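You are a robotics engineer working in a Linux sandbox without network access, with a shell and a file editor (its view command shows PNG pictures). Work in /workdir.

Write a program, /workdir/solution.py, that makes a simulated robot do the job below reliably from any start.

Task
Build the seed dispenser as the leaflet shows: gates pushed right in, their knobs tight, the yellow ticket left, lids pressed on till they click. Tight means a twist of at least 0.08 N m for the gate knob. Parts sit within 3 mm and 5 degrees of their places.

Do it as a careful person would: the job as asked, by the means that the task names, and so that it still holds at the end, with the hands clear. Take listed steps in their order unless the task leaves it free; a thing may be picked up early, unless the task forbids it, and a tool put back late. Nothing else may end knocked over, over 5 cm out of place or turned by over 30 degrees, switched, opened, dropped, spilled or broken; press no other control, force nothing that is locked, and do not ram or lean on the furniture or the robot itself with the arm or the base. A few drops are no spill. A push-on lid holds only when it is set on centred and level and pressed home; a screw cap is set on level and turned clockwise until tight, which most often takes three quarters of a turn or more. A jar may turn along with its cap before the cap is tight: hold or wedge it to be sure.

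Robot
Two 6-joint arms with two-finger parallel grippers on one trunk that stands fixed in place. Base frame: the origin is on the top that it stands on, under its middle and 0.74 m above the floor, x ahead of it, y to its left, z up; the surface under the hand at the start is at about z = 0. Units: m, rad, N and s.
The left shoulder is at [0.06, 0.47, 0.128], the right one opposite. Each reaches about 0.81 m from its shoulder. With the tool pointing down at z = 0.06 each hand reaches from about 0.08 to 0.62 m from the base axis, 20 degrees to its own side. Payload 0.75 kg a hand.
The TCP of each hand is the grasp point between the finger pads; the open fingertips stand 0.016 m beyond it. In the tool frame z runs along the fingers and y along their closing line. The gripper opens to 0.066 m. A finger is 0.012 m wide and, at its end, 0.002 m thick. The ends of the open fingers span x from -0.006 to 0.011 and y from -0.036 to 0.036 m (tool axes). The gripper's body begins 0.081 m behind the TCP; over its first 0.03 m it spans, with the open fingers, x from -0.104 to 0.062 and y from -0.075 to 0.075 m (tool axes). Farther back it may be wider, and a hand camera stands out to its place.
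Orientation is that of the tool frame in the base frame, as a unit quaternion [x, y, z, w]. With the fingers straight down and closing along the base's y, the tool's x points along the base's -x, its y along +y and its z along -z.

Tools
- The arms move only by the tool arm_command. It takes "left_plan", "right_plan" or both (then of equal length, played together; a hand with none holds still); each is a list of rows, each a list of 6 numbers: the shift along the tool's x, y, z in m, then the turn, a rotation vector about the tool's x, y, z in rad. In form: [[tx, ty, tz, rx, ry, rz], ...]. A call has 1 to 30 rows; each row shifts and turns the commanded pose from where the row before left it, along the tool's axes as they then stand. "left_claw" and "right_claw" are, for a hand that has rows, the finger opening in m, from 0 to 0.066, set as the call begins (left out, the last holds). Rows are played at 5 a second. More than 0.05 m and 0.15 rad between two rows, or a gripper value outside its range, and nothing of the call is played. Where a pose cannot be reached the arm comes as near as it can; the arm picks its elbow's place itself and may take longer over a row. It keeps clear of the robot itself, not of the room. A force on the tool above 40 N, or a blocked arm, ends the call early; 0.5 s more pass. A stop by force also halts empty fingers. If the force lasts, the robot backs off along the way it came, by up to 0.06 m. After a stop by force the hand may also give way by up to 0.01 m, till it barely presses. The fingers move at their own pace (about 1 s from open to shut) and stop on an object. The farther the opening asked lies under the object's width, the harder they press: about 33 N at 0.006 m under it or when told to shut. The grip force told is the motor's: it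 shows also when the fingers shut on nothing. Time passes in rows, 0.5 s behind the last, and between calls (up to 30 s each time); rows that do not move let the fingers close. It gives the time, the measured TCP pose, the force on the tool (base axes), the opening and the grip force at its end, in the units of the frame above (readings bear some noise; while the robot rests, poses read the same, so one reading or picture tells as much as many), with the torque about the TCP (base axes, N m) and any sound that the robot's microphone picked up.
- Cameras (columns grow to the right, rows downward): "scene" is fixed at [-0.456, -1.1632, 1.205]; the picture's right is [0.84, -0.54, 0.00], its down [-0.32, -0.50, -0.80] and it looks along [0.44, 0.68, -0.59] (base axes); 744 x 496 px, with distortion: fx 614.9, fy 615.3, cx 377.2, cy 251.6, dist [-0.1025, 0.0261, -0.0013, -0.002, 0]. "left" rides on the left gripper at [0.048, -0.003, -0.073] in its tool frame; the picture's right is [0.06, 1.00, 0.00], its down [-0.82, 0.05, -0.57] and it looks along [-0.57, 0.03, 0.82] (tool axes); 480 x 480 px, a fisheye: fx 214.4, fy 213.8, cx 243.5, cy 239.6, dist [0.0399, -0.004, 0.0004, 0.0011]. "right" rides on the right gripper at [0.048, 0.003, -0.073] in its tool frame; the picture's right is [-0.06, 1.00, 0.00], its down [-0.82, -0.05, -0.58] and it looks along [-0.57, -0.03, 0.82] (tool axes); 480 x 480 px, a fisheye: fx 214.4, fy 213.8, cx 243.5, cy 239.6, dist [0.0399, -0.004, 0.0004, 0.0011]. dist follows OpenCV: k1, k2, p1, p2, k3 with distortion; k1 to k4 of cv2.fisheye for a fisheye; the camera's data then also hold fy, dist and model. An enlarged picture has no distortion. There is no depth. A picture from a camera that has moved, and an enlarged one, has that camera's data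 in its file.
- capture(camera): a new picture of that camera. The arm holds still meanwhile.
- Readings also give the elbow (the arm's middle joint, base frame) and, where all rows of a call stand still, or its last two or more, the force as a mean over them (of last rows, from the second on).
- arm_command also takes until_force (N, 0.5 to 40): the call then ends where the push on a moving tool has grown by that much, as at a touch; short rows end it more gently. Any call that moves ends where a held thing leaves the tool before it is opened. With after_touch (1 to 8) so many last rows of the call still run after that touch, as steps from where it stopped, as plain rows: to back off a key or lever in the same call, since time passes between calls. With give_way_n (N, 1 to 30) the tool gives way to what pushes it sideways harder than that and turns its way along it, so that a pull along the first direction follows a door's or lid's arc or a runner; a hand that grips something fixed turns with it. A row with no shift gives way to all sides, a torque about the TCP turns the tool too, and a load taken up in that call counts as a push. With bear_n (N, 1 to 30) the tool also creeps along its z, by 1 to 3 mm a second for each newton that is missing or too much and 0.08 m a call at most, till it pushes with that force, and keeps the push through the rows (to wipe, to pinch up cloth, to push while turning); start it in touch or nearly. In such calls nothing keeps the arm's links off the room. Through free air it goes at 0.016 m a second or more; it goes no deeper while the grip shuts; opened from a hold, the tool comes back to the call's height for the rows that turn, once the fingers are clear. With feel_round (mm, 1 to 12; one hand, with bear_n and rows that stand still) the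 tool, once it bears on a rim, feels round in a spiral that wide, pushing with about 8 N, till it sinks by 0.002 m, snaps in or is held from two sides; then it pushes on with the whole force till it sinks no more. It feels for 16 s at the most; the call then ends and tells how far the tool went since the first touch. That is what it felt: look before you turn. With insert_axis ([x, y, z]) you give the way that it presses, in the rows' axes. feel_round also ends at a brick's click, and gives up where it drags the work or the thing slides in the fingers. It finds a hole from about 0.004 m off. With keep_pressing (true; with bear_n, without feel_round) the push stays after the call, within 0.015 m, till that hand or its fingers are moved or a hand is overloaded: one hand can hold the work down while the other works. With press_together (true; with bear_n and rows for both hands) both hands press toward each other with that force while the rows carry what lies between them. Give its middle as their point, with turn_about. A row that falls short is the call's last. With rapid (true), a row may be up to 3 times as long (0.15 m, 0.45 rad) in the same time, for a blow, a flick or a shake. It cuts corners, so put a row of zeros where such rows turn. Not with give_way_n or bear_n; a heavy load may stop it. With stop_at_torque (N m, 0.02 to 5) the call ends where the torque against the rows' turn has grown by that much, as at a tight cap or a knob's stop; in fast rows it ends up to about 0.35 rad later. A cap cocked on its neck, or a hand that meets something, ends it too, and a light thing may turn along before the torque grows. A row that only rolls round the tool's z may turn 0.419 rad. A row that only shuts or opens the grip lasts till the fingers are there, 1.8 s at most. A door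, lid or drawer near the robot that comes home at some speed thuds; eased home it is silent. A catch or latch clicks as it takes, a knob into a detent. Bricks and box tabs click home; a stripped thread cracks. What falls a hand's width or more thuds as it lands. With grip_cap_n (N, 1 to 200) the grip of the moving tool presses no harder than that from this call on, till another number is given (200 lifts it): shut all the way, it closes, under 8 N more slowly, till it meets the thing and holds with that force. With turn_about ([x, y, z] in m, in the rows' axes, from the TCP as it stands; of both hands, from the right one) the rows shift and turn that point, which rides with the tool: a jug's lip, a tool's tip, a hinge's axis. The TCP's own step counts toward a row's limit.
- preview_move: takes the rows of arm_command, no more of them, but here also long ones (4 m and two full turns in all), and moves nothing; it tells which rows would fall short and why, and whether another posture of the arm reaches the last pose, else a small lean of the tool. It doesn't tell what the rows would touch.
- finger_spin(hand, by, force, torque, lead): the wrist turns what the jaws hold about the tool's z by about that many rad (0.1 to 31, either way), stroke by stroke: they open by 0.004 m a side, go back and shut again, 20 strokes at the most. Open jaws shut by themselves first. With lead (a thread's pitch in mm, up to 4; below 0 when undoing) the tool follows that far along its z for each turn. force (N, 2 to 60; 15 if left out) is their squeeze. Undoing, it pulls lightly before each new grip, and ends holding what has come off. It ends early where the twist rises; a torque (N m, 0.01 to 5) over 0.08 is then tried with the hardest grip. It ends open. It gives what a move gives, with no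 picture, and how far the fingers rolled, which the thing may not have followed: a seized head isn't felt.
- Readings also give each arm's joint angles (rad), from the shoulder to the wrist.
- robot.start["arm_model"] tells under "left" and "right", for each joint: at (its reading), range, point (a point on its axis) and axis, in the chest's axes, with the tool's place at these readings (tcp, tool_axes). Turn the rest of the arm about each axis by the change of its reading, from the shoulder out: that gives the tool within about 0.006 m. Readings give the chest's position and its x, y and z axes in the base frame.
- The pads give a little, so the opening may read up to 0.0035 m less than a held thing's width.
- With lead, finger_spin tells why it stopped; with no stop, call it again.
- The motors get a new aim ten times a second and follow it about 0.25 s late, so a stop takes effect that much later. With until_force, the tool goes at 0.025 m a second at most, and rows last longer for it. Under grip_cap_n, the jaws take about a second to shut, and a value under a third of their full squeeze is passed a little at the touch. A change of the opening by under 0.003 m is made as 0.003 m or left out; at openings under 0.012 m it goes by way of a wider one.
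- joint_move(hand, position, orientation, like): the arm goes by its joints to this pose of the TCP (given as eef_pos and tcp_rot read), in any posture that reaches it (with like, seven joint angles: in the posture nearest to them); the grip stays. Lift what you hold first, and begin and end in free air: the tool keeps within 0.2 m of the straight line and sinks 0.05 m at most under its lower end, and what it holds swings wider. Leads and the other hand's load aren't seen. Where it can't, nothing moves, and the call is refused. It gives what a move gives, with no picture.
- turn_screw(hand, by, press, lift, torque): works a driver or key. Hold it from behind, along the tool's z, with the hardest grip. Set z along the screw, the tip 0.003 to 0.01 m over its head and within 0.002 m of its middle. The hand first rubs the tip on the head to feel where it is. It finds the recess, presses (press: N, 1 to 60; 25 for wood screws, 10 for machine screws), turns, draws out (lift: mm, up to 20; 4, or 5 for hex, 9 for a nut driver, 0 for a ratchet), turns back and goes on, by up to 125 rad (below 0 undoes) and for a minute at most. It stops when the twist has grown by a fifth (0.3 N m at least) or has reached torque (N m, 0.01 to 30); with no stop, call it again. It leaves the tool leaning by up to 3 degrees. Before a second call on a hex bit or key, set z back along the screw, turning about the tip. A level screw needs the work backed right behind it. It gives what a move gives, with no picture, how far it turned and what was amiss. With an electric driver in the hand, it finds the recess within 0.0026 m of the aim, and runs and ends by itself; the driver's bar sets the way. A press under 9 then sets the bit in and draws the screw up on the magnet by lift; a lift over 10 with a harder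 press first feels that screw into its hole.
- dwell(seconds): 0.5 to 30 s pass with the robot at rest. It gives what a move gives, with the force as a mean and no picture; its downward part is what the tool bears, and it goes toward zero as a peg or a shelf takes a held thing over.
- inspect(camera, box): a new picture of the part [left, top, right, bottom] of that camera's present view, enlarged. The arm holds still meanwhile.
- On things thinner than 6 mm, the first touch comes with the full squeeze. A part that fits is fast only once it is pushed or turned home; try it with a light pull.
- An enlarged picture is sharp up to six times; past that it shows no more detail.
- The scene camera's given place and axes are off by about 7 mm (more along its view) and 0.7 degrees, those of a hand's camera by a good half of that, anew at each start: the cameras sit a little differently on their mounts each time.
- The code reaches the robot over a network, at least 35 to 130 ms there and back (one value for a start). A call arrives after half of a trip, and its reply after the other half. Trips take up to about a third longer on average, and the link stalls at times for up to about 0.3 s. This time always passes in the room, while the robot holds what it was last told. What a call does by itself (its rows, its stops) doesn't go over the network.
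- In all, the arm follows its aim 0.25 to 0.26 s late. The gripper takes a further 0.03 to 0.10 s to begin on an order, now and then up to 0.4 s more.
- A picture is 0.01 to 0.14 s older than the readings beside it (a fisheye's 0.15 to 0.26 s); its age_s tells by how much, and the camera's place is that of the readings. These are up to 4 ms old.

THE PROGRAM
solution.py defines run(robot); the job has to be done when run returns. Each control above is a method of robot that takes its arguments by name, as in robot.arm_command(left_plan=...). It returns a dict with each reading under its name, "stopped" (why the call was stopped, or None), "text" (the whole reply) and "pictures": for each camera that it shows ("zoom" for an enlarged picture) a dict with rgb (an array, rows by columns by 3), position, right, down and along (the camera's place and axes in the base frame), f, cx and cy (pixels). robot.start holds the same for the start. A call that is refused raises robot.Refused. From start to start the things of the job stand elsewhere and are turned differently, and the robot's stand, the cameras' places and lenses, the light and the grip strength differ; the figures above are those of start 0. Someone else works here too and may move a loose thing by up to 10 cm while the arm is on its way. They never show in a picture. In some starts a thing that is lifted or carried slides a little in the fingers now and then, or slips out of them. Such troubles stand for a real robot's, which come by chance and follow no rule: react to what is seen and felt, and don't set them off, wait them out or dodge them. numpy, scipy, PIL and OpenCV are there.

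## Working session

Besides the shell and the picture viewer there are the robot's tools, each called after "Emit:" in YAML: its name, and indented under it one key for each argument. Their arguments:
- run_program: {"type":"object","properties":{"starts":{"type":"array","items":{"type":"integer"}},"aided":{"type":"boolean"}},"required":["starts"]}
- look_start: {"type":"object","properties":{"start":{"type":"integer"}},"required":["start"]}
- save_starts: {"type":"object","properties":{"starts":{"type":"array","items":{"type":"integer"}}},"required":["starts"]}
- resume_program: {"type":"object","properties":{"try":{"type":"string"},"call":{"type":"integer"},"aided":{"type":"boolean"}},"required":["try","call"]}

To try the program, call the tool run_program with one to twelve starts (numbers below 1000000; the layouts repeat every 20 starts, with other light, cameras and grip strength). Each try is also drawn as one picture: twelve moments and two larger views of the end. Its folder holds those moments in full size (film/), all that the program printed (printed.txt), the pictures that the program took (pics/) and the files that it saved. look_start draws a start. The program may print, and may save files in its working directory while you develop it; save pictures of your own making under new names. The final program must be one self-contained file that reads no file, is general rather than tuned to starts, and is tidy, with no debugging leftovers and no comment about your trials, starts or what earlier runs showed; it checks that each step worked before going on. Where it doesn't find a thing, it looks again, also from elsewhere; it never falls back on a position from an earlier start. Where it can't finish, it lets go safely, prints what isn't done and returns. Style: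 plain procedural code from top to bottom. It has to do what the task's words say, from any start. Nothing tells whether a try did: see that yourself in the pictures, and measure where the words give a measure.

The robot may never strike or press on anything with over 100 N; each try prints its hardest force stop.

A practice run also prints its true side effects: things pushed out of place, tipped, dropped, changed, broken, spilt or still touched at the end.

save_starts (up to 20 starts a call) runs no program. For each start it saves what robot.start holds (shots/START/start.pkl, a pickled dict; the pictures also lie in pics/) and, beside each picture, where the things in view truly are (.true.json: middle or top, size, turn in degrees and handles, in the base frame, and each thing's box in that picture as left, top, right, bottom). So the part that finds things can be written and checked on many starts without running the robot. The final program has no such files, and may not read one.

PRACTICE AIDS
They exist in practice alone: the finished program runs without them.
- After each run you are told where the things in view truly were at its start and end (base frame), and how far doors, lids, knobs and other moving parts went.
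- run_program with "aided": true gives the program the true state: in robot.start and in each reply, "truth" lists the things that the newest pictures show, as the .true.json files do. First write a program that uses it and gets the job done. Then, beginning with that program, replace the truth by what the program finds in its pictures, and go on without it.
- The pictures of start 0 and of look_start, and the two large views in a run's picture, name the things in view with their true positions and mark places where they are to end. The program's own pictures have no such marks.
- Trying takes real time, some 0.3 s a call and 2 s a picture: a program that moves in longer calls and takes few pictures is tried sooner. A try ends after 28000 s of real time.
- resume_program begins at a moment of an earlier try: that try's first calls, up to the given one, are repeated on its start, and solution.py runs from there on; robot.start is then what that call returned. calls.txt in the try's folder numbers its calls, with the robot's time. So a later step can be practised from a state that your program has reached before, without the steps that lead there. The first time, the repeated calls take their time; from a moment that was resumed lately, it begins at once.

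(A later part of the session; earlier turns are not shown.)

```bash
cd /workdir; cat src/m_main.py; cat dev/z_dev.py; cat dev/go.sh dev/build.sh dev/lg.sh; cat dev/mock.py
```

```text
# ---------------------------------------------------------------- the job

def back_off(hand):
    """Draws an empty hand back from whatever it was at, and up over whatever may have fallen."""
    if opening_of(hand) < 0.06:
        set_claw(hand, max(opening_of(hand) + 0.012, state.grip[hand].opening if hand in state.grip else 0))
    for back, up in ((0.04, 0), (0, min(0.08, 0.16 - where(hand)[2, 3]))):
        T = raised(backed(where(hand), back), up)
        if back + up > 0 and joints_to(hand, T) is not None:
            glide(hand, T, 0.009)


def recover(seat=None):
    """Finds out what the hands still hold, and where the things are that have gone astray."""
    for hand in HANDS:
        regain_aim(hand)
        relax(hand)
        send(hand, [state.aim[hand]], rest=3)
        for name in held_in(hand):
            if fills_grip(hand, state.grip[hand]):
                loosen(name, about_pinch(name, SLIDING))
            elif seat and is_near(name, seat):
                believe(name, seat.holder, seat.pose, spread(2, 2))
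            else:
                believe(name, None, level(where(name)), ANYHOW)
                state.astray.add(name)
        if not held_in(hand) and not state.parked[hand]:
            back_off(hand)
    for name in held_in("left") if seat and state.astray else ():
        if is_fast(name, seat):
            believe(name, seat.holder, seat.pose, spread(2, 2))
            back_off("left")
        else:
            draw_out(name, seat)
    for name in sorted(state.astray):
        find_again(name)
        state.astray.remove(name)


def mount(seat):
    """One step of the leaflet."""
    if (seat.kind, seat.side) not in state.mounted:
        names = [name for name in state.things if kind_of(name) == seat.kind and name not in state.mounted.values()]
        if seat.kind == "ticket":
            names = [state.tickets[seat.side]]
        install("left", fetch(names, seat), seat)


def persist(step, *seat):
    """Does a step, and tries it again after each trouble. Tells whether it got done."""
    state.clicked = False
    for attempt in range(7):
        try:
            if attempt:
                recover(*seat)
            step(*seat)
            return True
        except (Trouble, state.robot.Refused, np.linalg.LinAlgError) as trouble:
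            print("Trouble: %s." % trouble.args[0])
            state.astray.update(trouble.args[1:] if isinstance(trouble, Trouble) else ())
    return False


def leave(seat=None):
    """Sets down what the hands still hold and takes them clear."""
    for name in held_in("left") + held_in("right"):
        if seat and is_fast(name, seat):
            believe(name, seat.holder, seat.pose, spread(2, 2))
            withdraw("left")
        else:
            if seat:
                draw_out(name, seat)
            set_aside(name)
    for hand in HANDS:
        park(hand)


def run(robot):
    start_beliefs(robot)
    seat = None
    if persist(survey):
        for kind, side in LEAFLET:
            seat = seat_for(kind, side)
            if not persist(mount, seat):
                break
    state.astray.clear()
    persist(leave, seat)
    for kind, side in LEAFLET:
        part = {1: "left ", -1: "right ", 0: ""}[side] + kind
        if (kind, side) not in state.mounted:
            print("Not done: the %s." % part)
        elif state.mounted[kind, side] in state.doubts:
            print("The %s may not sit right." % part)
    print("%d of %d parts are mounted." % (len(state.mounted) - 1, len(LEAFLET)))
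# ================================================================ dev instrumentation
import time, pickle, os, traceback
from PIL import Image
np.set_printoptions(precision=2,suppress=True,linewidth=200)
DEV=SimpleNamespace(calls=0,shots=[],t0=time.time(),cpu0=time.process_time(),moves=[],n=0,verbose=False)
U6=np.array([1e3,1e3,1e3,1/DEG,1/DEG,1/DEG])
class Counted:
    def __init__(s,r): s.r=r; s.start=r.start; s.Refused=r.Refused
    def __getattr__(s,k):
        f=getattr(s.r,k)
        def g(**a):
            DEV.calls+=1; r=f(**a)
            if k!='inspect':
                extra=[l for l in r['text'].split('\n') if not l.startswith(('clock','left_','right_','chest','left joints','right joints','truth'))]
                if extra: log('   >',k,' | '.join(extra)[:400])
            return r
        return g
import builtins
def log(*a):
    with open('log.txt','a') as f: builtins.print('[%d %.0fs]'%(DEV.calls,state.reply['clock'] if hasattr(state,'reply') else 0),*a,file=f)
def print(*a): log('PRINT',*a);builtins.print('[%d]'%DEV.calls,*a,flush=True)
def show(T): return np.r_[T[:3,3]*1e3,Rotation.from_matrix(T[:3,:3]).as_euler('ZYX',degrees=True)[::-1]]
def draw(view,model,T,label,prior=None):
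    im=(255*(view['rgb']/255.)**.75).astype(np.uint8)[::-1,::-1].copy()
    C=where(view['hand']+' camera') if 'eye0' not in view else view['eye0']
    for P,col in ((prior,(0,255,255)),(T,(255,0,0))):
        if P is None: continue
        s=sight(view,model,inv(C)@P)
        for x,y in np.round(479-s['uv']).astype(int)[::1 if P is T else 4]: im[y,x]=col
    cv2.putText(im,label,(3,14),0,.45,(255,0,255),1)
    DEV.n+=1;os.makedirs('ov',exist_ok=True);Image.fromarray(im).save('ov/%04d_%d.jpg'%(DEV.n,DEV.calls),quality=92)
_accept=accept
def accept(view,name,found,floor,centre):
    d=untwist(inv(where(name))@found['pose']);sd=np.sqrt(np.diag(relative(name,view['hand']+' camera')[1]))
    log('  accept #%d'%DEV.n,view['hand'][0],name,'m=%.2f n=%d'%(found['match'],found['count']),'d',(d*U6).round(1),'sd',(sd*U6).round(1))
    _accept(view,name,found,floor,centre)
_sense=sense
def sense(view,names,*a,**k):
    DEV.last=None;m=_sense(view,names,*a,**k)
    if not m: log('  NO MATCH #%d'%DEV.n,view['hand'][0],names[:2],DEV.last)
    return m
_fit_in=fit_in
def fit_in(view,model,T,cov,blockers,start=None):
    f=_fit_in(view,model,T,cov,blockers,start)
    DEV.last=(round(f['match'],2),f['count'])
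    if not getattr(DEV,'quiet',0) and start is not T: draw(view,model,f['pose'],'%d %s m=%.2f n=%d'%(DEV.n+1,view['hand'],f['match'],f['count']),T)
    return f
_guesses=guesses
def guesses(view,model,*a):
    DEV.quiet=1;r=_guesses(view,model,*a);DEV.quiet=0
    log('  guesses',['%.2f/%.2f@%d,%d,%d'%(f['match'],f['merit'],*show(f['pose'])[[0,1,5]]) for f in r])
    if r: draw(view,model,r[0]['pose'],'%d sweep %.2f'%(DEV.n+1,r[0]['match']))
    return r
_send=send
def send(hand,path,*a,**k):
    q0=state.q[hand];_send(hand,path,*a,**k)
    if DEV.verbose and hand=='left' and DEV.verbose[0] in state.parent:
        s=DEV.verbose
        if state.parent[s[0]]==hand and not getattr(DEV,'screw',0): o=offset_from(*s);log('    mv go %.1f aside %s turn %s F %s M %s e %s op %.1f'%(o[0]*1e3,(o[1]*1e3).round(1),(o[2]/DEG).round(1),state.reply[hand+'_force'],state.reply[hand+'_moment'],((state.aim[hand]-state.q[hand])/DEG).round(1),opening_of(hand)*1e3))
    DEV.moves.append((DEV.calls,hand,q0,state.q[hand],state.aim[hand],state.reply[hand+'_force'],state.reply[hand+'_moment']))
def report():
    for n in state.slot:
        if n=='probe': continue
        v=state.value[n];sd=np.sqrt(np.diag(state.cov)[state.slot[n]])
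        if v.ndim==1: print('  ',n.ljust(14),v/DEG,sd/DEG)
        else: print('  ',n.ljust(14),str(state.parent[n]).ljust(9),show(v).round(1),(sd*U6).round(1))
def checkpoint(tag):
    os.makedirs('ck',exist_ok=True)
    pickle.dump({k:v for k,v in vars(state).items() if k!='robot'},open('ck/%d.pkl'%DEV.calls,'wb'))
    log('CHECKPOINT',tag,'call',DEV.calls,'real %.0f cpu %.0f'%(time.time()-DEV.t0,time.process_time()-DEV.cpu0))
def restore(robot,path):
    vars(state).update(pickle.load(open(path,'rb')));state.robot=robot
    for k,v in dict(way={h:np.zeros(6) for h in HANDS},droop={h:np.zeros(6) for h in HANDS},furniture=[(POLE,np.eye(4))],astray=set(),unsure=set(),clicked=False,grip={},doubts=[],tickets={1:'ticket 1',-1:'ticket 2'}).items(): vars(state).setdefault(k,v)
    state.furniture[0]=(POLE,np.eye(4))
    if not state.mounted: state.mounted={('foot',0):'foot'}
    for (k,s),n in state.mounted.items():
        if k in('bracket','spout'): state.value[n]=seat_for(k,s).pose
    for h in HANDS:
        for n in held_in(h): loosen(n,spread(1.5,1.5))
    DEV.calls=int(os.path.basename(path)[:-4]);note(robot.start)
def finish():
    pickle.dump(DEV.moves,open('moves.pkl','wb'));print('END mounted',len(state.mounted)-1,'real %.0f cpu %.0f'%(time.time()-DEV.t0,time.process_time()-DEV.cpu0))
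def wrap(fname,before=None,after=None):
    f=globals()[fname]
    def g(*a,**k):
        if before: before(*a,**k)
        r=f(*a,**k)
        if after: after(r,*a,**k)
        return r
    globals()[fname]=g
def gdesc(g):
    T=g.tool@inv(PINCH);return 'grip %s yaw %d tilt %d'%((T[:3,3]*1e3).round(),round(np.degrees(np.arctan2(T[1,1],T[0,1]))-90+180)%360-180,round(np.degrees(np.arccos(-T[2,2]))))
def osum(name,seat):
    o=offset_from(name,seat);return 'go %.1f aside %s turn %s'%(o[0]*1e3,(o[1]*1e3).round(1),(o[2]/DEG).round(1))
wrap('grasp',lambda h,n,g,t:log('GRASP',h,n,gdesc(g),show(where(n)).round()),lambda r,h,n,g,t:log('  opening %.1f'%(opening_of(h)*1e3),'grip',state.reply[h+'_gripper_force']))
wrap('check_held',None,lambda r,h,n:log('  in hand',show(PINCH@state.value[n]@state.grip[h].tool@inv(PINCH)).round(1)))
wrap('put_down',lambda h,n,T:log('PUT',h,n,show(T).round()))
def _inst(h,n,s): DEV.verbose=(n,s);checkpoint('holding '+n)
wrap('install',_inst)
wrap('look_at_joint',None,lambda r,n,s:log('  LOOK',n,r,osum(n,s)))
wrap('has_entered',None,lambda r,n,s:log('ENTER',n,r,osum(n,s)) if is_near(n,s) else 0)
wrap('mount',lambda s:log('STEP',s.kind,s.side),lambda r,s:checkpoint('done %s %d'%(s.kind,s.side)))
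wrap('survey',None,lambda r:(log('TICKETS',state.tickets),checkpoint('survey')))
wrap('sits_right',None,lambda r,n,s,*a:log('  SITS',n,r,a,'proud %.1f'%(1e3*((carry(inv(short_of(s,0))@where(n),corners_of(MODELS[kind_of(n)]))-corners_of(MODELS[kind_of(n)]))@s.out).max()),osum(n,s)))
def _scr(*a): DEV.screw=1
def _scr2(*a): DEV.screw=0
wrap('screw_on',_scr,_scr2)
wrap('roll',None,lambda r,h,a,s,**k:log('    roll %.2f'%a,r,osum(*DEV.verbose),'Mz',state.reply[h+'_moment'][2]) if a>0 else 0)
def _ph(v,*a,**k):
    os.makedirs('ph',exist_ok=True)
    pickle.dump(({k:v for k,v in vars(state).items() if k not in('robot','reply')},{k:x for k,x in state.reply.items() if k!='pictures'},{k:x for k,x in v.items() if k not in('tone',)}),open('ph/%d.pkl'%DEV.calls,'wb'))
wrap('photograph',None,_ph)
def _bel(n,p,v,c):
    if n in state.things and state.parent.get(n)==p and p is not None and getattr(DEV,'tog',0): log('  SHIFTED',n,(untwist(inv(state.value[n])@v)*U6).round(1))
wrap('believe',_bel)
def _t1(*a): DEV.tog=1
def _t0(*a): DEV.tog=0
wrap('sense_together',_t1,_t0)
wrap('recover',lambda *a:(log('RECOVER',{h:(held_in(h),opening_of(h)) for h in HANDS},state.astray),checkpoint('trouble')))
wrap('search',None,lambda r,n,a,*k:log('SEARCH',n,show(a)[[0,1,5]].round(),'left',r))
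def _sf(r,n,a,reach,att):
    log('STRAY',n,show(a)[[0,1,5]].round(),reach,att,['%.2f/%.2f %s'%(f['match'],f['merit'],show(f['pose']).round()) for f in r[1][:4]])
    if r[1]: draw(r[0],body_of(with_contents(n)),r[1][0]['pose'],'%d stray %.2f'%(DEV.n+1,r[1][0]['merit']))
wrap('stray_fits',None,_sf)
wrap('find_again',lambda n:log('FIND AGAIN',n,show(where(n)).round()),lambda r,n:(log('FOUND',n,show(where(n)).round()),checkpoint('found '+n)))
wrap('plan_moves',None,lambda r,n,*a:log('  PLAN',n,'%.1f'%r.cost,*((r.hand,gdesc(r.grip) if hasattr(r.grip,'tilt') else 'held',r.last) if r.cost<np.inf else ()),'cpu %.0f'%(time.process_time()-DEV.cpu0)))
_run,_start_beliefs,_survey=run,start_beliefs,survey
def steps(robot,ck,last=99):
    robot=Counted(robot)
    globals()['LEAFLET']=LEAFLET[:last] if isinstance(last,int) else last
    if ck:
        globals()['start_beliefs']=lambda r:restore(r,ck)
        globals()['survey']=lambda:recover() if getattr(DEV,'rec',0) else None
    try: _run(robot)
    except Exception as e: log(traceback.format_exc());print('ENDED BY',repr(e))
    finish()
#!/bin/bash
# go.sh RUN CALL LAST : dev build that resumes from a checkpoint
if [ "$1" = "-" ]; then ck=None; else ck="'$(ls -d /workdir/runs/$1*|head -1)/ck/$2.pkl'"; fi
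echo "def run(robot): steps(robot,$ck,${3:-99})" > /workdir/dev/main.py
/workdir/dev/build.sh z_dev.py main.py; python -m py_compile /workdir/solution.py
#!/bin/bash
# build.sh [dev files...]
cd /workdir/src; cat [a-y]_*.py $(for f in "$@"; do echo /workdir/dev/$f; done) > /workdir/solution.py
#!/bin/bash
# lg.sh RUN FROM TO
grep -v "stops so far" /workdir/runs/$1/log.txt | awk -F'[][ ]' -v a=$2 -v b=$3 '$2>=a && $2<=b' | cut -c1-${4:-200}
# kinematic stand-in for the robot, to test the planning offline
import sys,pickle,json,traceback,time
sys.path.insert(0,'/workdir')
import numpy as np
import solution as S
from solution import *
class Mock:
    class Refused(Exception): pass
    def __init__(s,n):
        s.start=pickle.load(open('/workdir/shots/%d/start.pkl'%n,'rb'));s.q={h:read_joints(s.start,h) for h in HANDS};s.T={h:tool_at(h,s.q[h]) for h in HANDS};s.o={h:.066 for h in HANDS};s.t=0;s.calls=0;s.pics=0
    def reply(s):
        r={'stopped':None,'text':'','clock':s.t}
        for h in HANDS:
            q=joints_for(h,s.T[h]);q=s.q[h] if q is None else q;s.q[h]=q
            r.update({h+'_joint angles':np.insert(q,2,0),h+'_eef_pos':s.T[h][:3,3],h+'_opening':s.o[h],h+'_force':[0,0,0],h+'_moment':[0,0,0]})
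        return r
    def arm_command(s,**a):
        s.calls+=1;s.t+=.6
        for h in HANDS:
            assert len(a.get(h+'_plan',[]))<=30
            for row in a.get(h+'_plan',[]):
                assert np.linalg.norm(row[:3])<.05 and np.linalg.norm(row[3:])<.15,row
                s.T[h]=s.T[h]@twist(np.array(row));s.t+=.2
            if h+'_claw' in a: s.o[h]=a[h+'_claw']
        return s.reply()
    def inspect(s,camera,box):
        s.pics+=1;assert box[2]>box[0] and box[3]>box[1]
        return {'pictures':{'zoom':dict(rgb=np.full((480,480,3),100,np.uint8),f=400,cx=240,cy=400)}}
NAMES={'dispenser foot':'foot','bin bracket':'bracket','spill pan':'pan','spill grid':'grid','side panel':'panel','spout housing':'spout','slide gate':'gate','seed hopper':'hopper','hopper pane':'pane','chia price ticket':'ticket 1','flax price ticket':'ticket 2'}
def setup(n):
    r=Mock(n);start_beliefs(r);refresh();state.parked={h:False for h in HANDS};state.unknown=[]
    tr=json.load(open('/workdir/shots/%d/pics/000_scene.true.json'%n))['things'];by={}
    for t in tr: by.setdefault(NAMES.get(t['name'],t['name']),[]).append(pose(t['centre'][0],t['centre'][1],0,t['yaw']+90))
    for k in('foot','pan','grid','bracket'): enter(k,by[k][0])
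    for k,dx in(('spout',.005),('gate',0),('hopper',.0047)):
        for i,T in enumerate(by[k]): enter('%s %d'%(k,i+1),T@pose(dx))
    T=by['panel'][0].copy();T[:3,3]=(by['panel'][0][:3,3]+by['panel'][1][:3,3])/2;enter('block',T)
    enter('rack',by['ticket 1'][0]@pose(.06))
    g=min(by['gate'],key=lambda T:T[1,3])[:3,3]
    for i in(1,2): enter('lid %d'%i,pose(g[0]-.03,g[1]-.02-.08*i,0,0));enter('knob %d'%i,pose(g[0]-.05+.05*i-.05,g[1]-.27,0,0))
    for h in HANDS: park(h)
    return r
def mount_now(name,kind,side,seat):
    believe(name,seat.holder,seat.pose,spread(.3,.3));state.mounted[kind,side]=name
def from_ck(path,n=1):
    r=Mock(n);vars(state).update(pickle.load(open(path,'rb')));state.robot=r
    for h in HANDS: r.q[h]=state.aim[h];r.T[h]=tool_at(h,state.aim[h]);r.o[h]=opening_of(h)
    refresh();return r
def show(T): return np.r_[T[:3,3]*1e3,Rotation.from_matrix(T[:3,:3]).as_euler('ZYX',degrees=True)[::-1]].round(1)
```

```bash
cd /workdir; cat dev/fall_test.py; cat /tmp/w/f1.py; cat /tmp/w/p52.py; cat dev/plan_test.py; cat dev/x1.py; cat dev/stats.py; ls runs | tail -30; df -h /workdir | tail -1; du -sh runs
```

```text
from plan_test import *
kind=sys.argv[1];first=[k for k,_ in LEAFLET].index(kind)
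for n in map(int,sys.argv[2:]):
    rng=np.random.default_rng(n)
    for rep in range(3):
        r=load(n);out.clear();skip(first+rep%2)
        names=[x for x in state.things if kind_of(x)==kind and x not in state.mounted.values()]
        name=names[0]
        for other in names[1:]: state.mounted['x',0]=other
        rests=resting_poses(kind);k=rng.integers(1,len(rests));ob=obstacles_for('left',[name],other_arm=False)
        c=where(name)[:2,3] if rep<2 else np.array([.28,0])
        while 1:
            T=pose(*c+rng.normal(size=2)*.04,0,rng.uniform(0,360))@rests[k]
            if clearance([(MODELS[kind],T)],ob,floor=False)>.002: break
        believe(name,None,T,spread(1,1));t=time.time()
        try: S.fetch([name],seat_for(*LEAFLET[first+rep%2]))
        except Trouble as e: out.append('FAIL %s %s'%(e,[f.name for f in traceback.extract_tb(e.__traceback__)][1:]))
        print(n,TOPPLED[kind][k-1],(carry(T,middle_of(MODELS[kind]))[:2]*1e3).round(),'%.0fs'%(time.time()-t),' '.join(out),flush=True)
import sys;sys.path.insert(0,'/workdir/dev')
from plan_test import *
import collections
kind=sys.argv[1];first=[k for k,_ in LEAFLET].index(kind)
for a in sys.argv[2:]:
    n,want=map(int,a.split(':'))
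    rng=np.random.default_rng(n)
    for rep in range(3):
        r=load(n);out.clear();skip(first+rep%2)
        names=[x for x in state.things if kind_of(x)==kind and x not in state.mounted.values()]
        name=names[0]
        rests=resting_poses(kind);k=rng.integers(1,len(rests));ob=obstacles_for('left',[name],other_arm=False)
        c=where(name)[:2,3] if rep<2 else np.array([.28,0])
        while 1:
            yaw=None;T=pose(*c+rng.normal(size=2)*.04,0,rng.uniform(0,360))@rests[k]
            if clearance([(MODELS[kind],T)],ob,floor=False)>.002: break
        if rep!=want: continue
        print(a,'axis dir %.0f'%np.degrees(np.arctan2(T[1,2],T[0,2])))
        for h in HANDS:
            for g in all_grips(kind):
                tool=T@g.tool
                if leaning(tool)==np.inf: continue
                q=joints_to(h,tool)
                if q is None: continue
                b=hand_bodies(tool,g.opening)
                print('  ',h[0],gd(g),'fing %.0f palm %.0f strain %.1f'%(1e3*clearance(b[:2],ob),1e3*clearance(b[2:]+link_bodies(h,q),ob),strain_at(h,T,g,ob)),end=';')
        print()
import sys;sys.path.insert(0,'/workdir/dev')
from plan_test import *
r=from_ck('/workdir/runs/033_start52/ck/895.pkl')
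name='pane 2';ob=obstacles_for('left',[name],other_arm=False)
print(show(state.furniture[1][1]),show(where(name)))
for g in grips_at(GIVING_GRIPS['pane'],(60,50,40,30,20),(0,)):
  for t in turns_of('pane'):
    tool=where(name)@t@g.tool
    for nm,T in (('at',tool),('back',backed(tool,.06)),('up',raised(tool,.04))):
        q=joints_to('right',T)
        if q is None: print(gd(g),nm,'unreach');continue
        b=hand_bodies(T,g.opening)
        print(gd(g),nm,'fing %.0f palm %.0f links %.0f'%(1e3*clearance(b[:2],ob),1e3*clearance(b[2:],ob),1e3*clearance(link_bodies('right',q),ob)),'furn %.0f'%(1e3*clearance(b,as_obstacles(state.furniture),floor=False)))
import sys;sys.path.insert(0,'/workdir/dev')
from mock import *
import glob,re
out=[]
S.sense=lambda *a,**k:.8
S.sense_together=lambda *a,**k:.8
S.photograph=lambda h,*a:dict(hand=h)
S.weight0=S.weight_on_joints;S.SAG_LIFTING=S.SAG_LOWERING=S.SAG_RESTING=0
oc=S.close_on
def gd(g):
    T=g.tool@inv(PINCH);return 'z%d:%d/%d'%(T[2,3]*1e3,round(np.degrees(np.arctan2(T[1,1],T[0,1]))-90+180)%360-180,g.tilt)
def co(h,n,g,t): state.robot.o[h]=g.width;sc=S.set_claw;S.set_claw=lambda h,o:sc(h,g.width);oc(h,n,g,t);S.set_claw=sc;out.append('%s:%s(%s)'%(h[0],n.replace(' ','')[:3]+n[-1],gd(g)))
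S.close_on=co
S.press=lambda *a:None
S.screw_on=lambda h,n,s:S.glide(h,tool_for(n,s,0))
S.click_on=lambda h,n,s:S.glide(h,tool_for(n,s,0))
S.slack=lambda h,c:np.zeros(6)
S.sits_right=lambda *a:True
pd=S.put_down
def p(h,n,T): out.append('@%d,%d,%d%s'%(*show(T)[[0,1,5]],'' if stands(T) else 'L'));pd(h,n,T)
S.put_down=p
lj=S.look_at_joint
def l(n,s):
    if state.parked['right'] and kind_of(n)!='knob': out.append('NOWATCH')
    return lj(n,s)
S.look_at_joint=l
wd=S.wander
def w(*a): r=wd(*a);out.append('RRT:'+'/'.join(f.name for f in traceback.extract_stack()[-4:-2])+(str(len(r)) if r else '!'));return r
S.wander=w
def survey_ck(n):
    for d in sorted(glob.glob('/workdir/runs/0[23]*_start%d'%n)+glob.glob('/workdir/runs/0[23]*_start%d'%(n+20)),reverse=True):
        try: m=re.search(r'CHECKPOINT survey call (\d+)',open(d+'/log.txt').read())
        except Exception: continue
        if m and int(m.group(1))<200: return d+'/ck/%s.pkl'%m.group(1)
def load(n):
    r=from_ck(survey_ck(n));state.unsure=set()
    for k,v in dict(astray=set(),clicked=False,doubts=[],tickets={1:'ticket 1',-1:'ticket 2'}).items(): vars(state).setdefault(k,v)
    return r
def skip(first):
    for kind,side in LEAFLET[:first]:
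        names=[n for n in state.things if kind_of(n)==kind and n not in state.mounted.values()]
        mount_now(names[0],kind,side,seat_for(kind,side))
if __name__=='__main__':
  first,last=int(sys.argv[1]),int(sys.argv[2])
  for n in map(int,sys.argv[3:]):
    r=load(n);out.clear();t=time.time();skip(first)
    try:
        for kind,side in LEAFLET[first:last]: S.mount(seat_for(kind,side))
    except Trouble as e: out.append('FAIL %s %s'%(e,[f.name for f in traceback.extract_tb(e.__traceback__)][1:]))
    print(n,'cpu %.0fs sim %.0f calls %d'%(time.time()-t,r.t,r.calls),' '.join(out),flush=True)
import sys;sys.path.insert(0,'/workdir/dev')
from ph import *
from PIL import Image
ims=[]
for a in sys.argv[1:]:
    run,c=a.split(':');v=ph(run,int(c));ims.append((255*(v['rgb']/255)**.8).astype(np.uint8)[::-1,::-1])
while len(ims)%4 and len(ims)>4: ims.append(ims[0]*0)
Image.fromarray(np.vstack([np.hstack(ims[i:i+4]) for i in range(0,len(ims),4)])).save('/tmp/a.png')
import re,sys,glob,numpy as np,collections
np.set_printoptions(precision=1,suppress=True,linewidth=200)
fin=collections.defaultdict(list);unseen=collections.Counter();ent=collections.defaultdict(list);shift=[];pre=collections.defaultdict(list)
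for d in sum([glob.glob('/workdir/runs/%s_start*'%r) for r in sys.argv[1:]],[]):
    L=open(d+'/log.txt').read().split('\n');last=None;lastmv=None
    for i,l in enumerate(L):
        m=re.search(r'LOOK (\w+).* (True|False) go (\S+) aside \[(.*?)\] turn \[(.*?)\]',l)
        if m:
            last=m
            if m.group(2)=='False': unseen[m.group(1)]+=1
        m2=re.search(r'mv go (\S+)',l)
        if m2: lastmv=float(m2.group(1))
        if 'CHECKPOINT done' in l or 'not in its place' in l:
            fin[last.group(1)].append([float(last.group(3)),np.linalg.norm(np.array(last.group(4).split(),float)),np.linalg.norm(np.array(last.group(5).split(),float)),last.group(2)=='True',lastmv])
        m=re.search(r'ENTER (\w+).* (True|False)',l)
        if m and 'ENTER' not in L[i-1]: ent[m.group(1)].append(m.group(2)=='True')
        if 'SHIFTED' in l: shift.append(d.split('/')[-1]+l)
for k,v in fin.items():
    v=np.array(v);print(k.ljust(8),len(v),'go',np.percentile(v[:,0],[0,10,50,90,100]),'aside',np.percentile(v[:,1],[50,90,100]),'turn',np.percentile(v[:,2],[50,90,100]),'seen',int(v[:,3].sum()),'unseen any',unseen[k],'enter %d/%d'%(sum(ent[k]),len(ent[k])),'held go',np.percentile(v[:,4],[0,50,90,100]))
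print('\n'.join(shift))
030_start5
030_start6
030_start7
030_start8
030_start9
031_start4
032_start13
032_start14
032_start15
032_start16
032_start17
032_start18
032_start19
032_start20
032_start21
032_start23
032_start24
032_start31
033_start42
033_start45
033_start46
033_start47
033_start48
033_start49
033_start50
033_start52
033_start54
033_start57
033_start58
033_start59
/dev/vda        252G   17G   65G  21% /
16G	runs
```

```bash
cd /workdir; for d in runs/03[0-3]*; do echo "== $d"; grep -h "PRINT\|FOUND" $d/log.txt | cut -c1-130 | head -8; done
```

```text
== runs/030_start0
[163 272s] PRINT ENDED BY Trouble("can't find the knob")
[163 272s] PRINT END mounted 0 real 350 cpu 34
== runs/030_start10
[1081 1538s] PRINT END mounted 19 real 1920 cpu 121
== runs/030_start11
[209 284s] PRINT pan: the pan is not where it was
[374 510s] PRINT spout: the fingers missed the spout
[391 528s] PRINT spout: the fingers missed the spout
[408 546s] PRINT spout: the fingers missed the spout
[1095 1594s] PRINT lid: no hand can take the lid
[1101 1628s] PRINT lid: no hand can take the lid
[1106 1659s] PRINT lid: no hand can take the lid
[1111 1693s] PRINT lid: no hand can take the lid
== runs/030_start12
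[143 181s] PRINT pan: the pan is not where it was
[229 287s] PRINT grid: the grid is not in its place
[249 314s] PRINT grid: the left arm has no free way
[1107 1562s] PRINT END mounted 19 real 1949 cpu 127
== runs/030_start2
[315 386s] PRINT spout: the fingers missed the spout
[932 1279s] PRINT pane: the pane is not in its place
[938 1288s] PRINT pane: no hand can take the pane
[944 1295s] PRINT pane: no hand can take the pane
[950 1303s] PRINT pane: no hand can take the pane
[956 1310s] PRINT pane: no hand can take the pane
[959 1314s] PRINT pane: no hand can take the pane
[959 1314s] PRINT ENDED BY Trouble('the pane could not be mounted')
== runs/030_start3
[173 216s] PRINT pan: the pan is not in its place
[226 292s] PRINT grid: the grid is not where it was
[311 388s] PRINT grid: the grid is not in its place
[332 419s] PRINT grid: the left arm has no free way
[335 427s] PRINT grid: the left arm has no free way
[338 436s] PRINT grid: the left arm has no free way
[341 445s] PRINT grid: the left arm has no free way
[341 445s] PRINT ENDED BY Trouble('the grid could not be mounted')
== runs/030_start4
[522 705s] PRINT knob: the knob has left the fingers
[634 920s] PRINT knob: can't find the knob
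[682 1013s] PRINT knob: the dispenser is not where it was
[802 1309s] PRINT knob: can't find the foot
[922 1609s] PRINT knob: can't find the foot
[1042 1906s] PRINT knob: can't find the foot
[1042 1906s] PRINT ENDED BY Trouble('the knob could not be mounted')
[1042 1906s] PRINT END mounted 9 real 2348 cpu 304
== runs/030_start5
[1050 1451s] PRINT ticket: the ticket is not in its place
[1056 1460s] PRINT ticket: no hand can take the ticket
[1062 1467s] PRINT ticket: no hand can take the ticket
[1068 1475s] PRINT ticket: no hand can take the ticket
[1073 1481s] PRINT ticket: no hand can take the ticket
[1076 1485s] PRINT ticket: no hand can take the ticket
[1076 1485s] PRINT ENDED BY Trouble('the ticket could not be mounted')
[1076 1485s] PRINT END mounted 16 real 1818 cpu 109
== runs/030_start6
[699 1004s] PRINT hopper: the hopper is not where it was
[740 1063s] PRINT hopper: the left arm was stopped: stopped in row 5 (left hand): the held thing left the tool; the commanded pose
[838 1270s] PRINT hopper: can't find the hopper
[934 1477s] PRINT hopper: can't find the hopper
[1030 1680s] PRINT hopper: can't find the hopper
[1126 1886s] PRINT hopper: can't find the hopper
[1126 1886s] PRINT ENDED BY Trouble('the hopper could not be mounted')
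[1126 1886s] PRINT END mounted 11 real 2199 cpu 292
== runs/030_start7
[223 271s] PRINT grid: the grid is not in its place
[242 298s] PRINT grid: the left arm has no free way
[824 1132s] PRINT hopper: the hopper is not where it was
[832 1141s] PRINT hopper: no hand can take the hopper
[835 1163s] PRINT hopper: no hand can take the hopper
[838 1184s] PRINT hopper: no hand can take the hopper
[841 1204s] PRINT hopper: no hand can take the hopper
[844 1225s] PRINT hopper: no hand can take the hopper
== runs/030_start8
[263 350s] PRINT spout: the fingers missed the spout
[969 1405s] PRINT ticket: the ticket is not in its place
[975 1414s] PRINT ticket: no hand can take the ticket
[981 1422s] PRINT ticket: no hand can take the ticket
[986 1429s] PRINT ticket: no hand can take the ticket
[991 1435s] PRINT ticket: no hand can take the ticket
[994 1439s] PRINT ticket: no hand can take the ticket
[994 1439s] PRINT ENDED BY Trouble('the ticket could not be mounted')
== runs/030_start9
[111 138s] PRINT panel: the left arm was stopped: stopped in row 6 (left hand): the held thing left the tool; the commanded pose i
[189 235s] PRINT panel: the panel is not where it was
[206 252s] PRINT panel: the panel is not where it was
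[234 277s] PRINT panel: the panel is not where it was
[259 301s] PRINT panel: the panel is not where it was
[285 326s] PRINT panel: the panel is not where it was
[285 326s] PRINT ENDED BY Trouble('the panel could not be mounted')
[285 326s] PRINT END mounted 1 real 471 cpu 38
== runs/031_start4
[499 692s] PRINT start [{'name': 'dispenser foot', 'centre': [0.421, 0.096, 0.018], 'size': [0.2, 0.14, 0.036], 'yaw': -86.0, 'til
[501 695s] PRINT rolled [{'name': 'dispenser foot', 'centre': [0.421, 0.096, 0.018], 'size': [0.2, 0.14, 0.036], 'yaw': -86.0, 'ti
[503 696s] PRINT relaxed [{'name': 'dispenser foot', 'centre': [0.421, 0.096, 0.018], 'size': [0.2, 0.14, 0.036], 'yaw': -86.0, 't
[506 698s] PRINT open [{'name': 'dispenser foot', 'centre': [0.421, 0.096, 0.018], 'size': [0.2, 0.14, 0.036], 'yaw': -86.0, 'tilt
[508 702s] PRINT back [{'name': 'dispenser foot', 'centre': [0.421, 0.096, 0.018], 'size': [0.2, 0.14, 0.036], 'yaw': -86.0, 'tilt
[512 706s] PRINT shut [{'name': 'dispenser foot', 'centre': [0.421, 0.096, 0.018], 'size': [0.2, 0.14, 0.036], 'yaw': -86.0, 'tilt
[514 710s] PRINT rolled [{'name': 'dispenser foot', 'centre': [0.421, 0.096, 0.018], 'size': [0.2, 0.14, 0.036], 'yaw': -86.0, 'ti
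[516 712s] PRINT relaxed [{'name': 'dispenser foot', 'centre': [0.421, 0.096, 0.018], 'size': [0.2, 0.14, 0.036], 'yaw': -86.0, 't
== runs/032_start13
[1173 1596s] PRINT 19 of 19 parts are mounted.
[1173 1596s] PRINT END mounted 19 real 2613 cpu 146
== runs/032_start14
[1162 1591s] PRINT 19 of 19 parts are mounted.
[1162 1591s] PRINT END mounted 19 real 2717 cpu 147
== runs/032_start15
[422 562s] PRINT Trouble: the left arm was stopped: stopped in row 4 (left hand): the held thing left the tool; the commanded pose
[467 617s] PRINT Trouble: the dispenser is not where it was.
[491 676s] PRINT Trouble: the left arm can't reach where it has to.
[499 692s] PRINT Trouble: the left arm was stopped: stopped in row 2 (left hand): the force on the tool passed its limit at 48 N (
[503 697s] PRINT Trouble: there is no room to set the gate down.
[506 705s] PRINT Trouble: there is no room to set the gate down.
[509 713s] PRINT Trouble: there is no room to set the gate down.
[509 713s] PRINT Trouble: there is no room to set the gate down.
== runs/032_start16
[220 274s] PRINT Trouble: the grid is not in its place.
[271 326s] PRINT Trouble: the grid is not in its place.
[366 446s] PRINT Trouble: the left arm was stopped: stopped in row 7 (left hand): the held thing left the tool; the commanded pose
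[464 648s] PRINT Trouble: can't find the spout.
[560 850s] PRINT Trouble: can't find the spout.
[656 1051s] PRINT Trouble: can't find the spout.
[752 1253s] PRINT Trouble: can't find the spout.
[848 1457s] PRINT Trouble: can't find the spout.
== runs/032_start17
[280 386s] PRINT Trouble: the left arm was stopped: stopped in row 4 (left hand): the held thing left the tool; the commanded pose
[289 397s] PRINT Trouble: the spout is not where it was.
[408 683s] PRINT Trouble: can't find the spout.
[530 974s] PRINT Trouble: can't find the spout.
[651 1264s] PRINT Trouble: can't find the spout.
[772 1558s] PRINT Trouble: can't find the spout.
[894 1857s] PRINT Trouble: can't find the spout.
[896 1868s] PRINT Not done: the right spout.
== runs/032_start18
[339 452s] PRINT Trouble: the left arm was stopped: stopped in row 7 (left hand): the held thing left the tool; the commanded pose
[438 654s] PRINT Trouble: can't find the spout.
[534 852s] PRINT Trouble: can't find the spout.
[630 1050s] PRINT Trouble: can't find the spout.
[725 1249s] PRINT Trouble: can't find the spout.
[820 1450s] PRINT Trouble: can't find the spout.
[915 1657s] PRINT Trouble: can't find the spout.
[917 1665s] PRINT Not done: the left spout.
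== runs/032_start19
[120 153s] PRINT Trouble: the left arm was stopped: stopped in row 4 (left hand): the held thing left the tool; the commanded pose
[201 284s] PRINT Trouble: no hand can take the panel.
[207 292s] PRINT Trouble: no hand can take the panel.
[220 313s] PRINT Trouble: no hand can take the panel.
[275 380s] PRINT Trouble: no hand can take the panel.
[287 393s] PRINT Trouble: no hand can take the panel.
[403 573s] PRINT Trouble: can't find the panel.
[405 581s] PRINT Not done: the left panel.
== runs/032_start20
[153 190s] PRINT Trouble: the left arm was stopped: stopped in row 7 (left hand): the held thing left the tool; the commanded pose
[198 241s] PRINT Trouble: the pan is stuck on its way in.
[1143 1608s] PRINT 19 of 19 parts are mounted.
[1143 1608s] PRINT END mounted 19 real 2629 cpu 142
== runs/032_start21
[624 852s] PRINT Trouble: the left arm can't reach where it has to.
[1052 1480s] PRINT Trouble: the ticket is stuck on its way in.
[1269 1789s] PRINT 19 of 19 parts are mounted.
[1269 1789s] PRINT END mounted 19 real 2917 cpu 152
== runs/032_start23
[276 347s] PRINT Trouble: the left arm was stopped: stopped in row 6 (left hand): the held thing left the tool; the commanded pose
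[374 548s] PRINT Trouble: can't find the spout.
[470 748s] PRINT Trouble: can't find the spout.
[567 948s] PRINT Trouble: can't find the spout.
[664 1146s] PRINT Trouble: can't find the spout.
[760 1348s] PRINT Trouble: can't find the spout.
[857 1549s] PRINT Trouble: can't find the spout.
[859 1556s] PRINT Not done: the right spout.
== runs/032_start24
[106 130s] PRINT Trouble: the left arm was stopped: stopped in row 8 (left hand): the arm was blocked (hand on something outside);
[114 140s] PRINT Trouble: the block is not where it was.
[137 171s] PRINT Trouble: the dispenser is not where it was.
[256 464s] PRINT Trouble: can't find the foot.
[374 766s] PRINT Trouble: can't find the foot.
[492 1067s] PRINT Trouble: can't find the foot.
[610 1375s] PRINT Trouble: can't find the foot.
[622 1398s] PRINT Not done: the left panel.
== runs/032_start31
[320 419s] PRINT Trouble: the fingers missed the spout.
[1060 1517s] PRINT Trouble: the lid is not where it was.
[1113 1602s] PRINT 19 of 19 parts are mounted.
[1113 1602s] PRINT END mounted 19 real 2592 cpu 145
== runs/033_start42
[328 440s] PRINT Trouble: the spout is not where it was.
[338 463s] FOUND spout 2 [138.  97.  -0.   0.   0.   3.]
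[604 862s] PRINT Trouble: the knob is not in its place.
[1227 1805s] PRINT 19 of 19 parts are mounted.
[1227 1805s] PRINT END mounted 19 real 2397 cpu 192
== runs/033_start45
[146 189s] PRINT Trouble: the pan is not where it was.
[158 205s] FOUND pan [376. 274.   5.   2.   1.  88.]
[1238 1805s] PRINT 19 of 19 parts are mounted.
[1238 1805s] PRINT END mounted 19 real 2353 cpu 189
== runs/033_start46
[629 884s] PRINT Trouble: the knob is not in its place.
[1217 1787s] PRINT 19 of 19 parts are mounted.
[1217 1787s] PRINT END mounted 19 real 2356 cpu 180
== runs/033_start47
[194 248s] PRINT Trouble: the left arm was stopped: stopped in row 8 (left hand): the held thing left the tool; the commanded pose
[206 262s] FOUND grid [617. 248.  -0.  -0.  -0.   5.]
[210 268s] PRINT Trouble: the grid is not where it was.
[222 284s] FOUND grid [673. 222.  -0.  -0.  -0.   5.]
[315 402s] PRINT Trouble: the left arm was stopped: stopped in row 5 (left hand): the held thing left the tool; the commanded pose
[327 428s] FOUND spout 1 [410. -24.  16.   1.  74. -68.]
[329 436s] PRINT Trouble: the spout is not where it was.
[339 455s] FOUND spout 2 [ 369. -192.    0.    0.   -0.  -17.]
== runs/033_start48
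[959 1322s] PRINT Trouble: the pane is not where it was.
[978 1368s] FOUND pane 1 [ 38. -34.   0.  -0.  -0. 149.]
[978 1368s] PRINT Trouble: no hand can take the pane.
[988 1391s] PRINT Trouble: row 1 steps farther than a row can; nothing moved.
[998 1414s] FOUND pane 1 [-55. -49.  19.  -0.  -5.  -0.]
[1002 1421s] PRINT Trouble: the pane is not where it was.
[1017 1456s] PRINT Trouble: row 1 steps farther than a row can; nothing moved.
[1042 1534s] PRINT Trouble: row 1 steps farther than a row can; nothing moved.
== runs/033_start49
[319 413s] PRINT Trouble: the spout is not where it was.
[330 438s] FOUND spout 1 [378. -14.   0.   0.  -0.  -6.]
[403 541s] PRINT Trouble: the dispenser is not where it was.
[414 580s] FOUND foot [415. 159.   0.   0.   0.  -2.]
[1162 1730s] PRINT 19 of 19 parts are mounted.
[1162 1730s] PRINT END mounted 19 real 2334 cpu 218
== runs/033_start50
[703 998s] PRINT Trouble: the knob is not in its place.
[1141 1618s] PRINT 19 of 19 parts are mounted.
[1141 1618s] PRINT END mounted 19 real 2113 cpu 190
== runs/033_start52
[895 1315s] PRINT Trouble: no hand can take the pane.
[908 1341s] FOUND pane 2 [ 615. -216.   27. -178.   72.   -3.]
[908 1341s] PRINT Trouble: no hand can take the pane.
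[918 1358s] FOUND pane 2 [ 589. -213.   -6.   -4.  -13. -180.]
[918 1358s] PRINT Trouble: no hand can take the pane.
[928 1374s] FOUND pane 2 [ 567. -269.   21.   -2.    8.  -81.]
[928 1374s] PRINT Trouble: no hand can take the pane.
[938 1393s] FOUND pane 2 [ 691. -248.   27. -145.   84.  125.]
== runs/033_start54
[163 207s] PRINT Trouble: the pan is not where it was.
[175 223s] FOUND pan [249. 410.   0.   0.   0.  91.]
[1162 1677s] PRINT 19 of 19 parts are mounted.
[1162 1677s] PRINT END mounted 19 real 2226 cpu 189
== runs/033_start57
[308 422s] PRINT Trouble: the spout is not where it was.
[319 448s] FOUND spout 2 [380. -73.  -0.   0.  -0.  12.]
[452 614s] PRINT Trouble: the gate is stuck on its way in.
[526 689s] PRINT Trouble: the left arm can't reach where it has to.
[699 945s] PRINT Trouble: the knob is not in its place.
[860 1189s] PRINT Trouble: the knob is not in its place.
[896 1228s] PRINT Trouble: the knob is not in its place.
[1082 1477s] PRINT Trouble: the pane is stuck on its way in.
== runs/033_start58
[586 828s] PRINT Trouble: the knob is not in its place.
[621 867s] PRINT Trouble: the knob is not in its place.
[659 908s] PRINT Trouble: the knob is not in its place.
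[1268 1826s] PRINT 19 of 19 parts are mounted.
[1268 1826s] PRINT END mounted 19 real 2422 cpu 176
== runs/033_start59
[1202 1735s] PRINT 19 of 19 parts are mounted.
[1202 1735s] PRINT END mounted 19 real 2249 cpu 180
```

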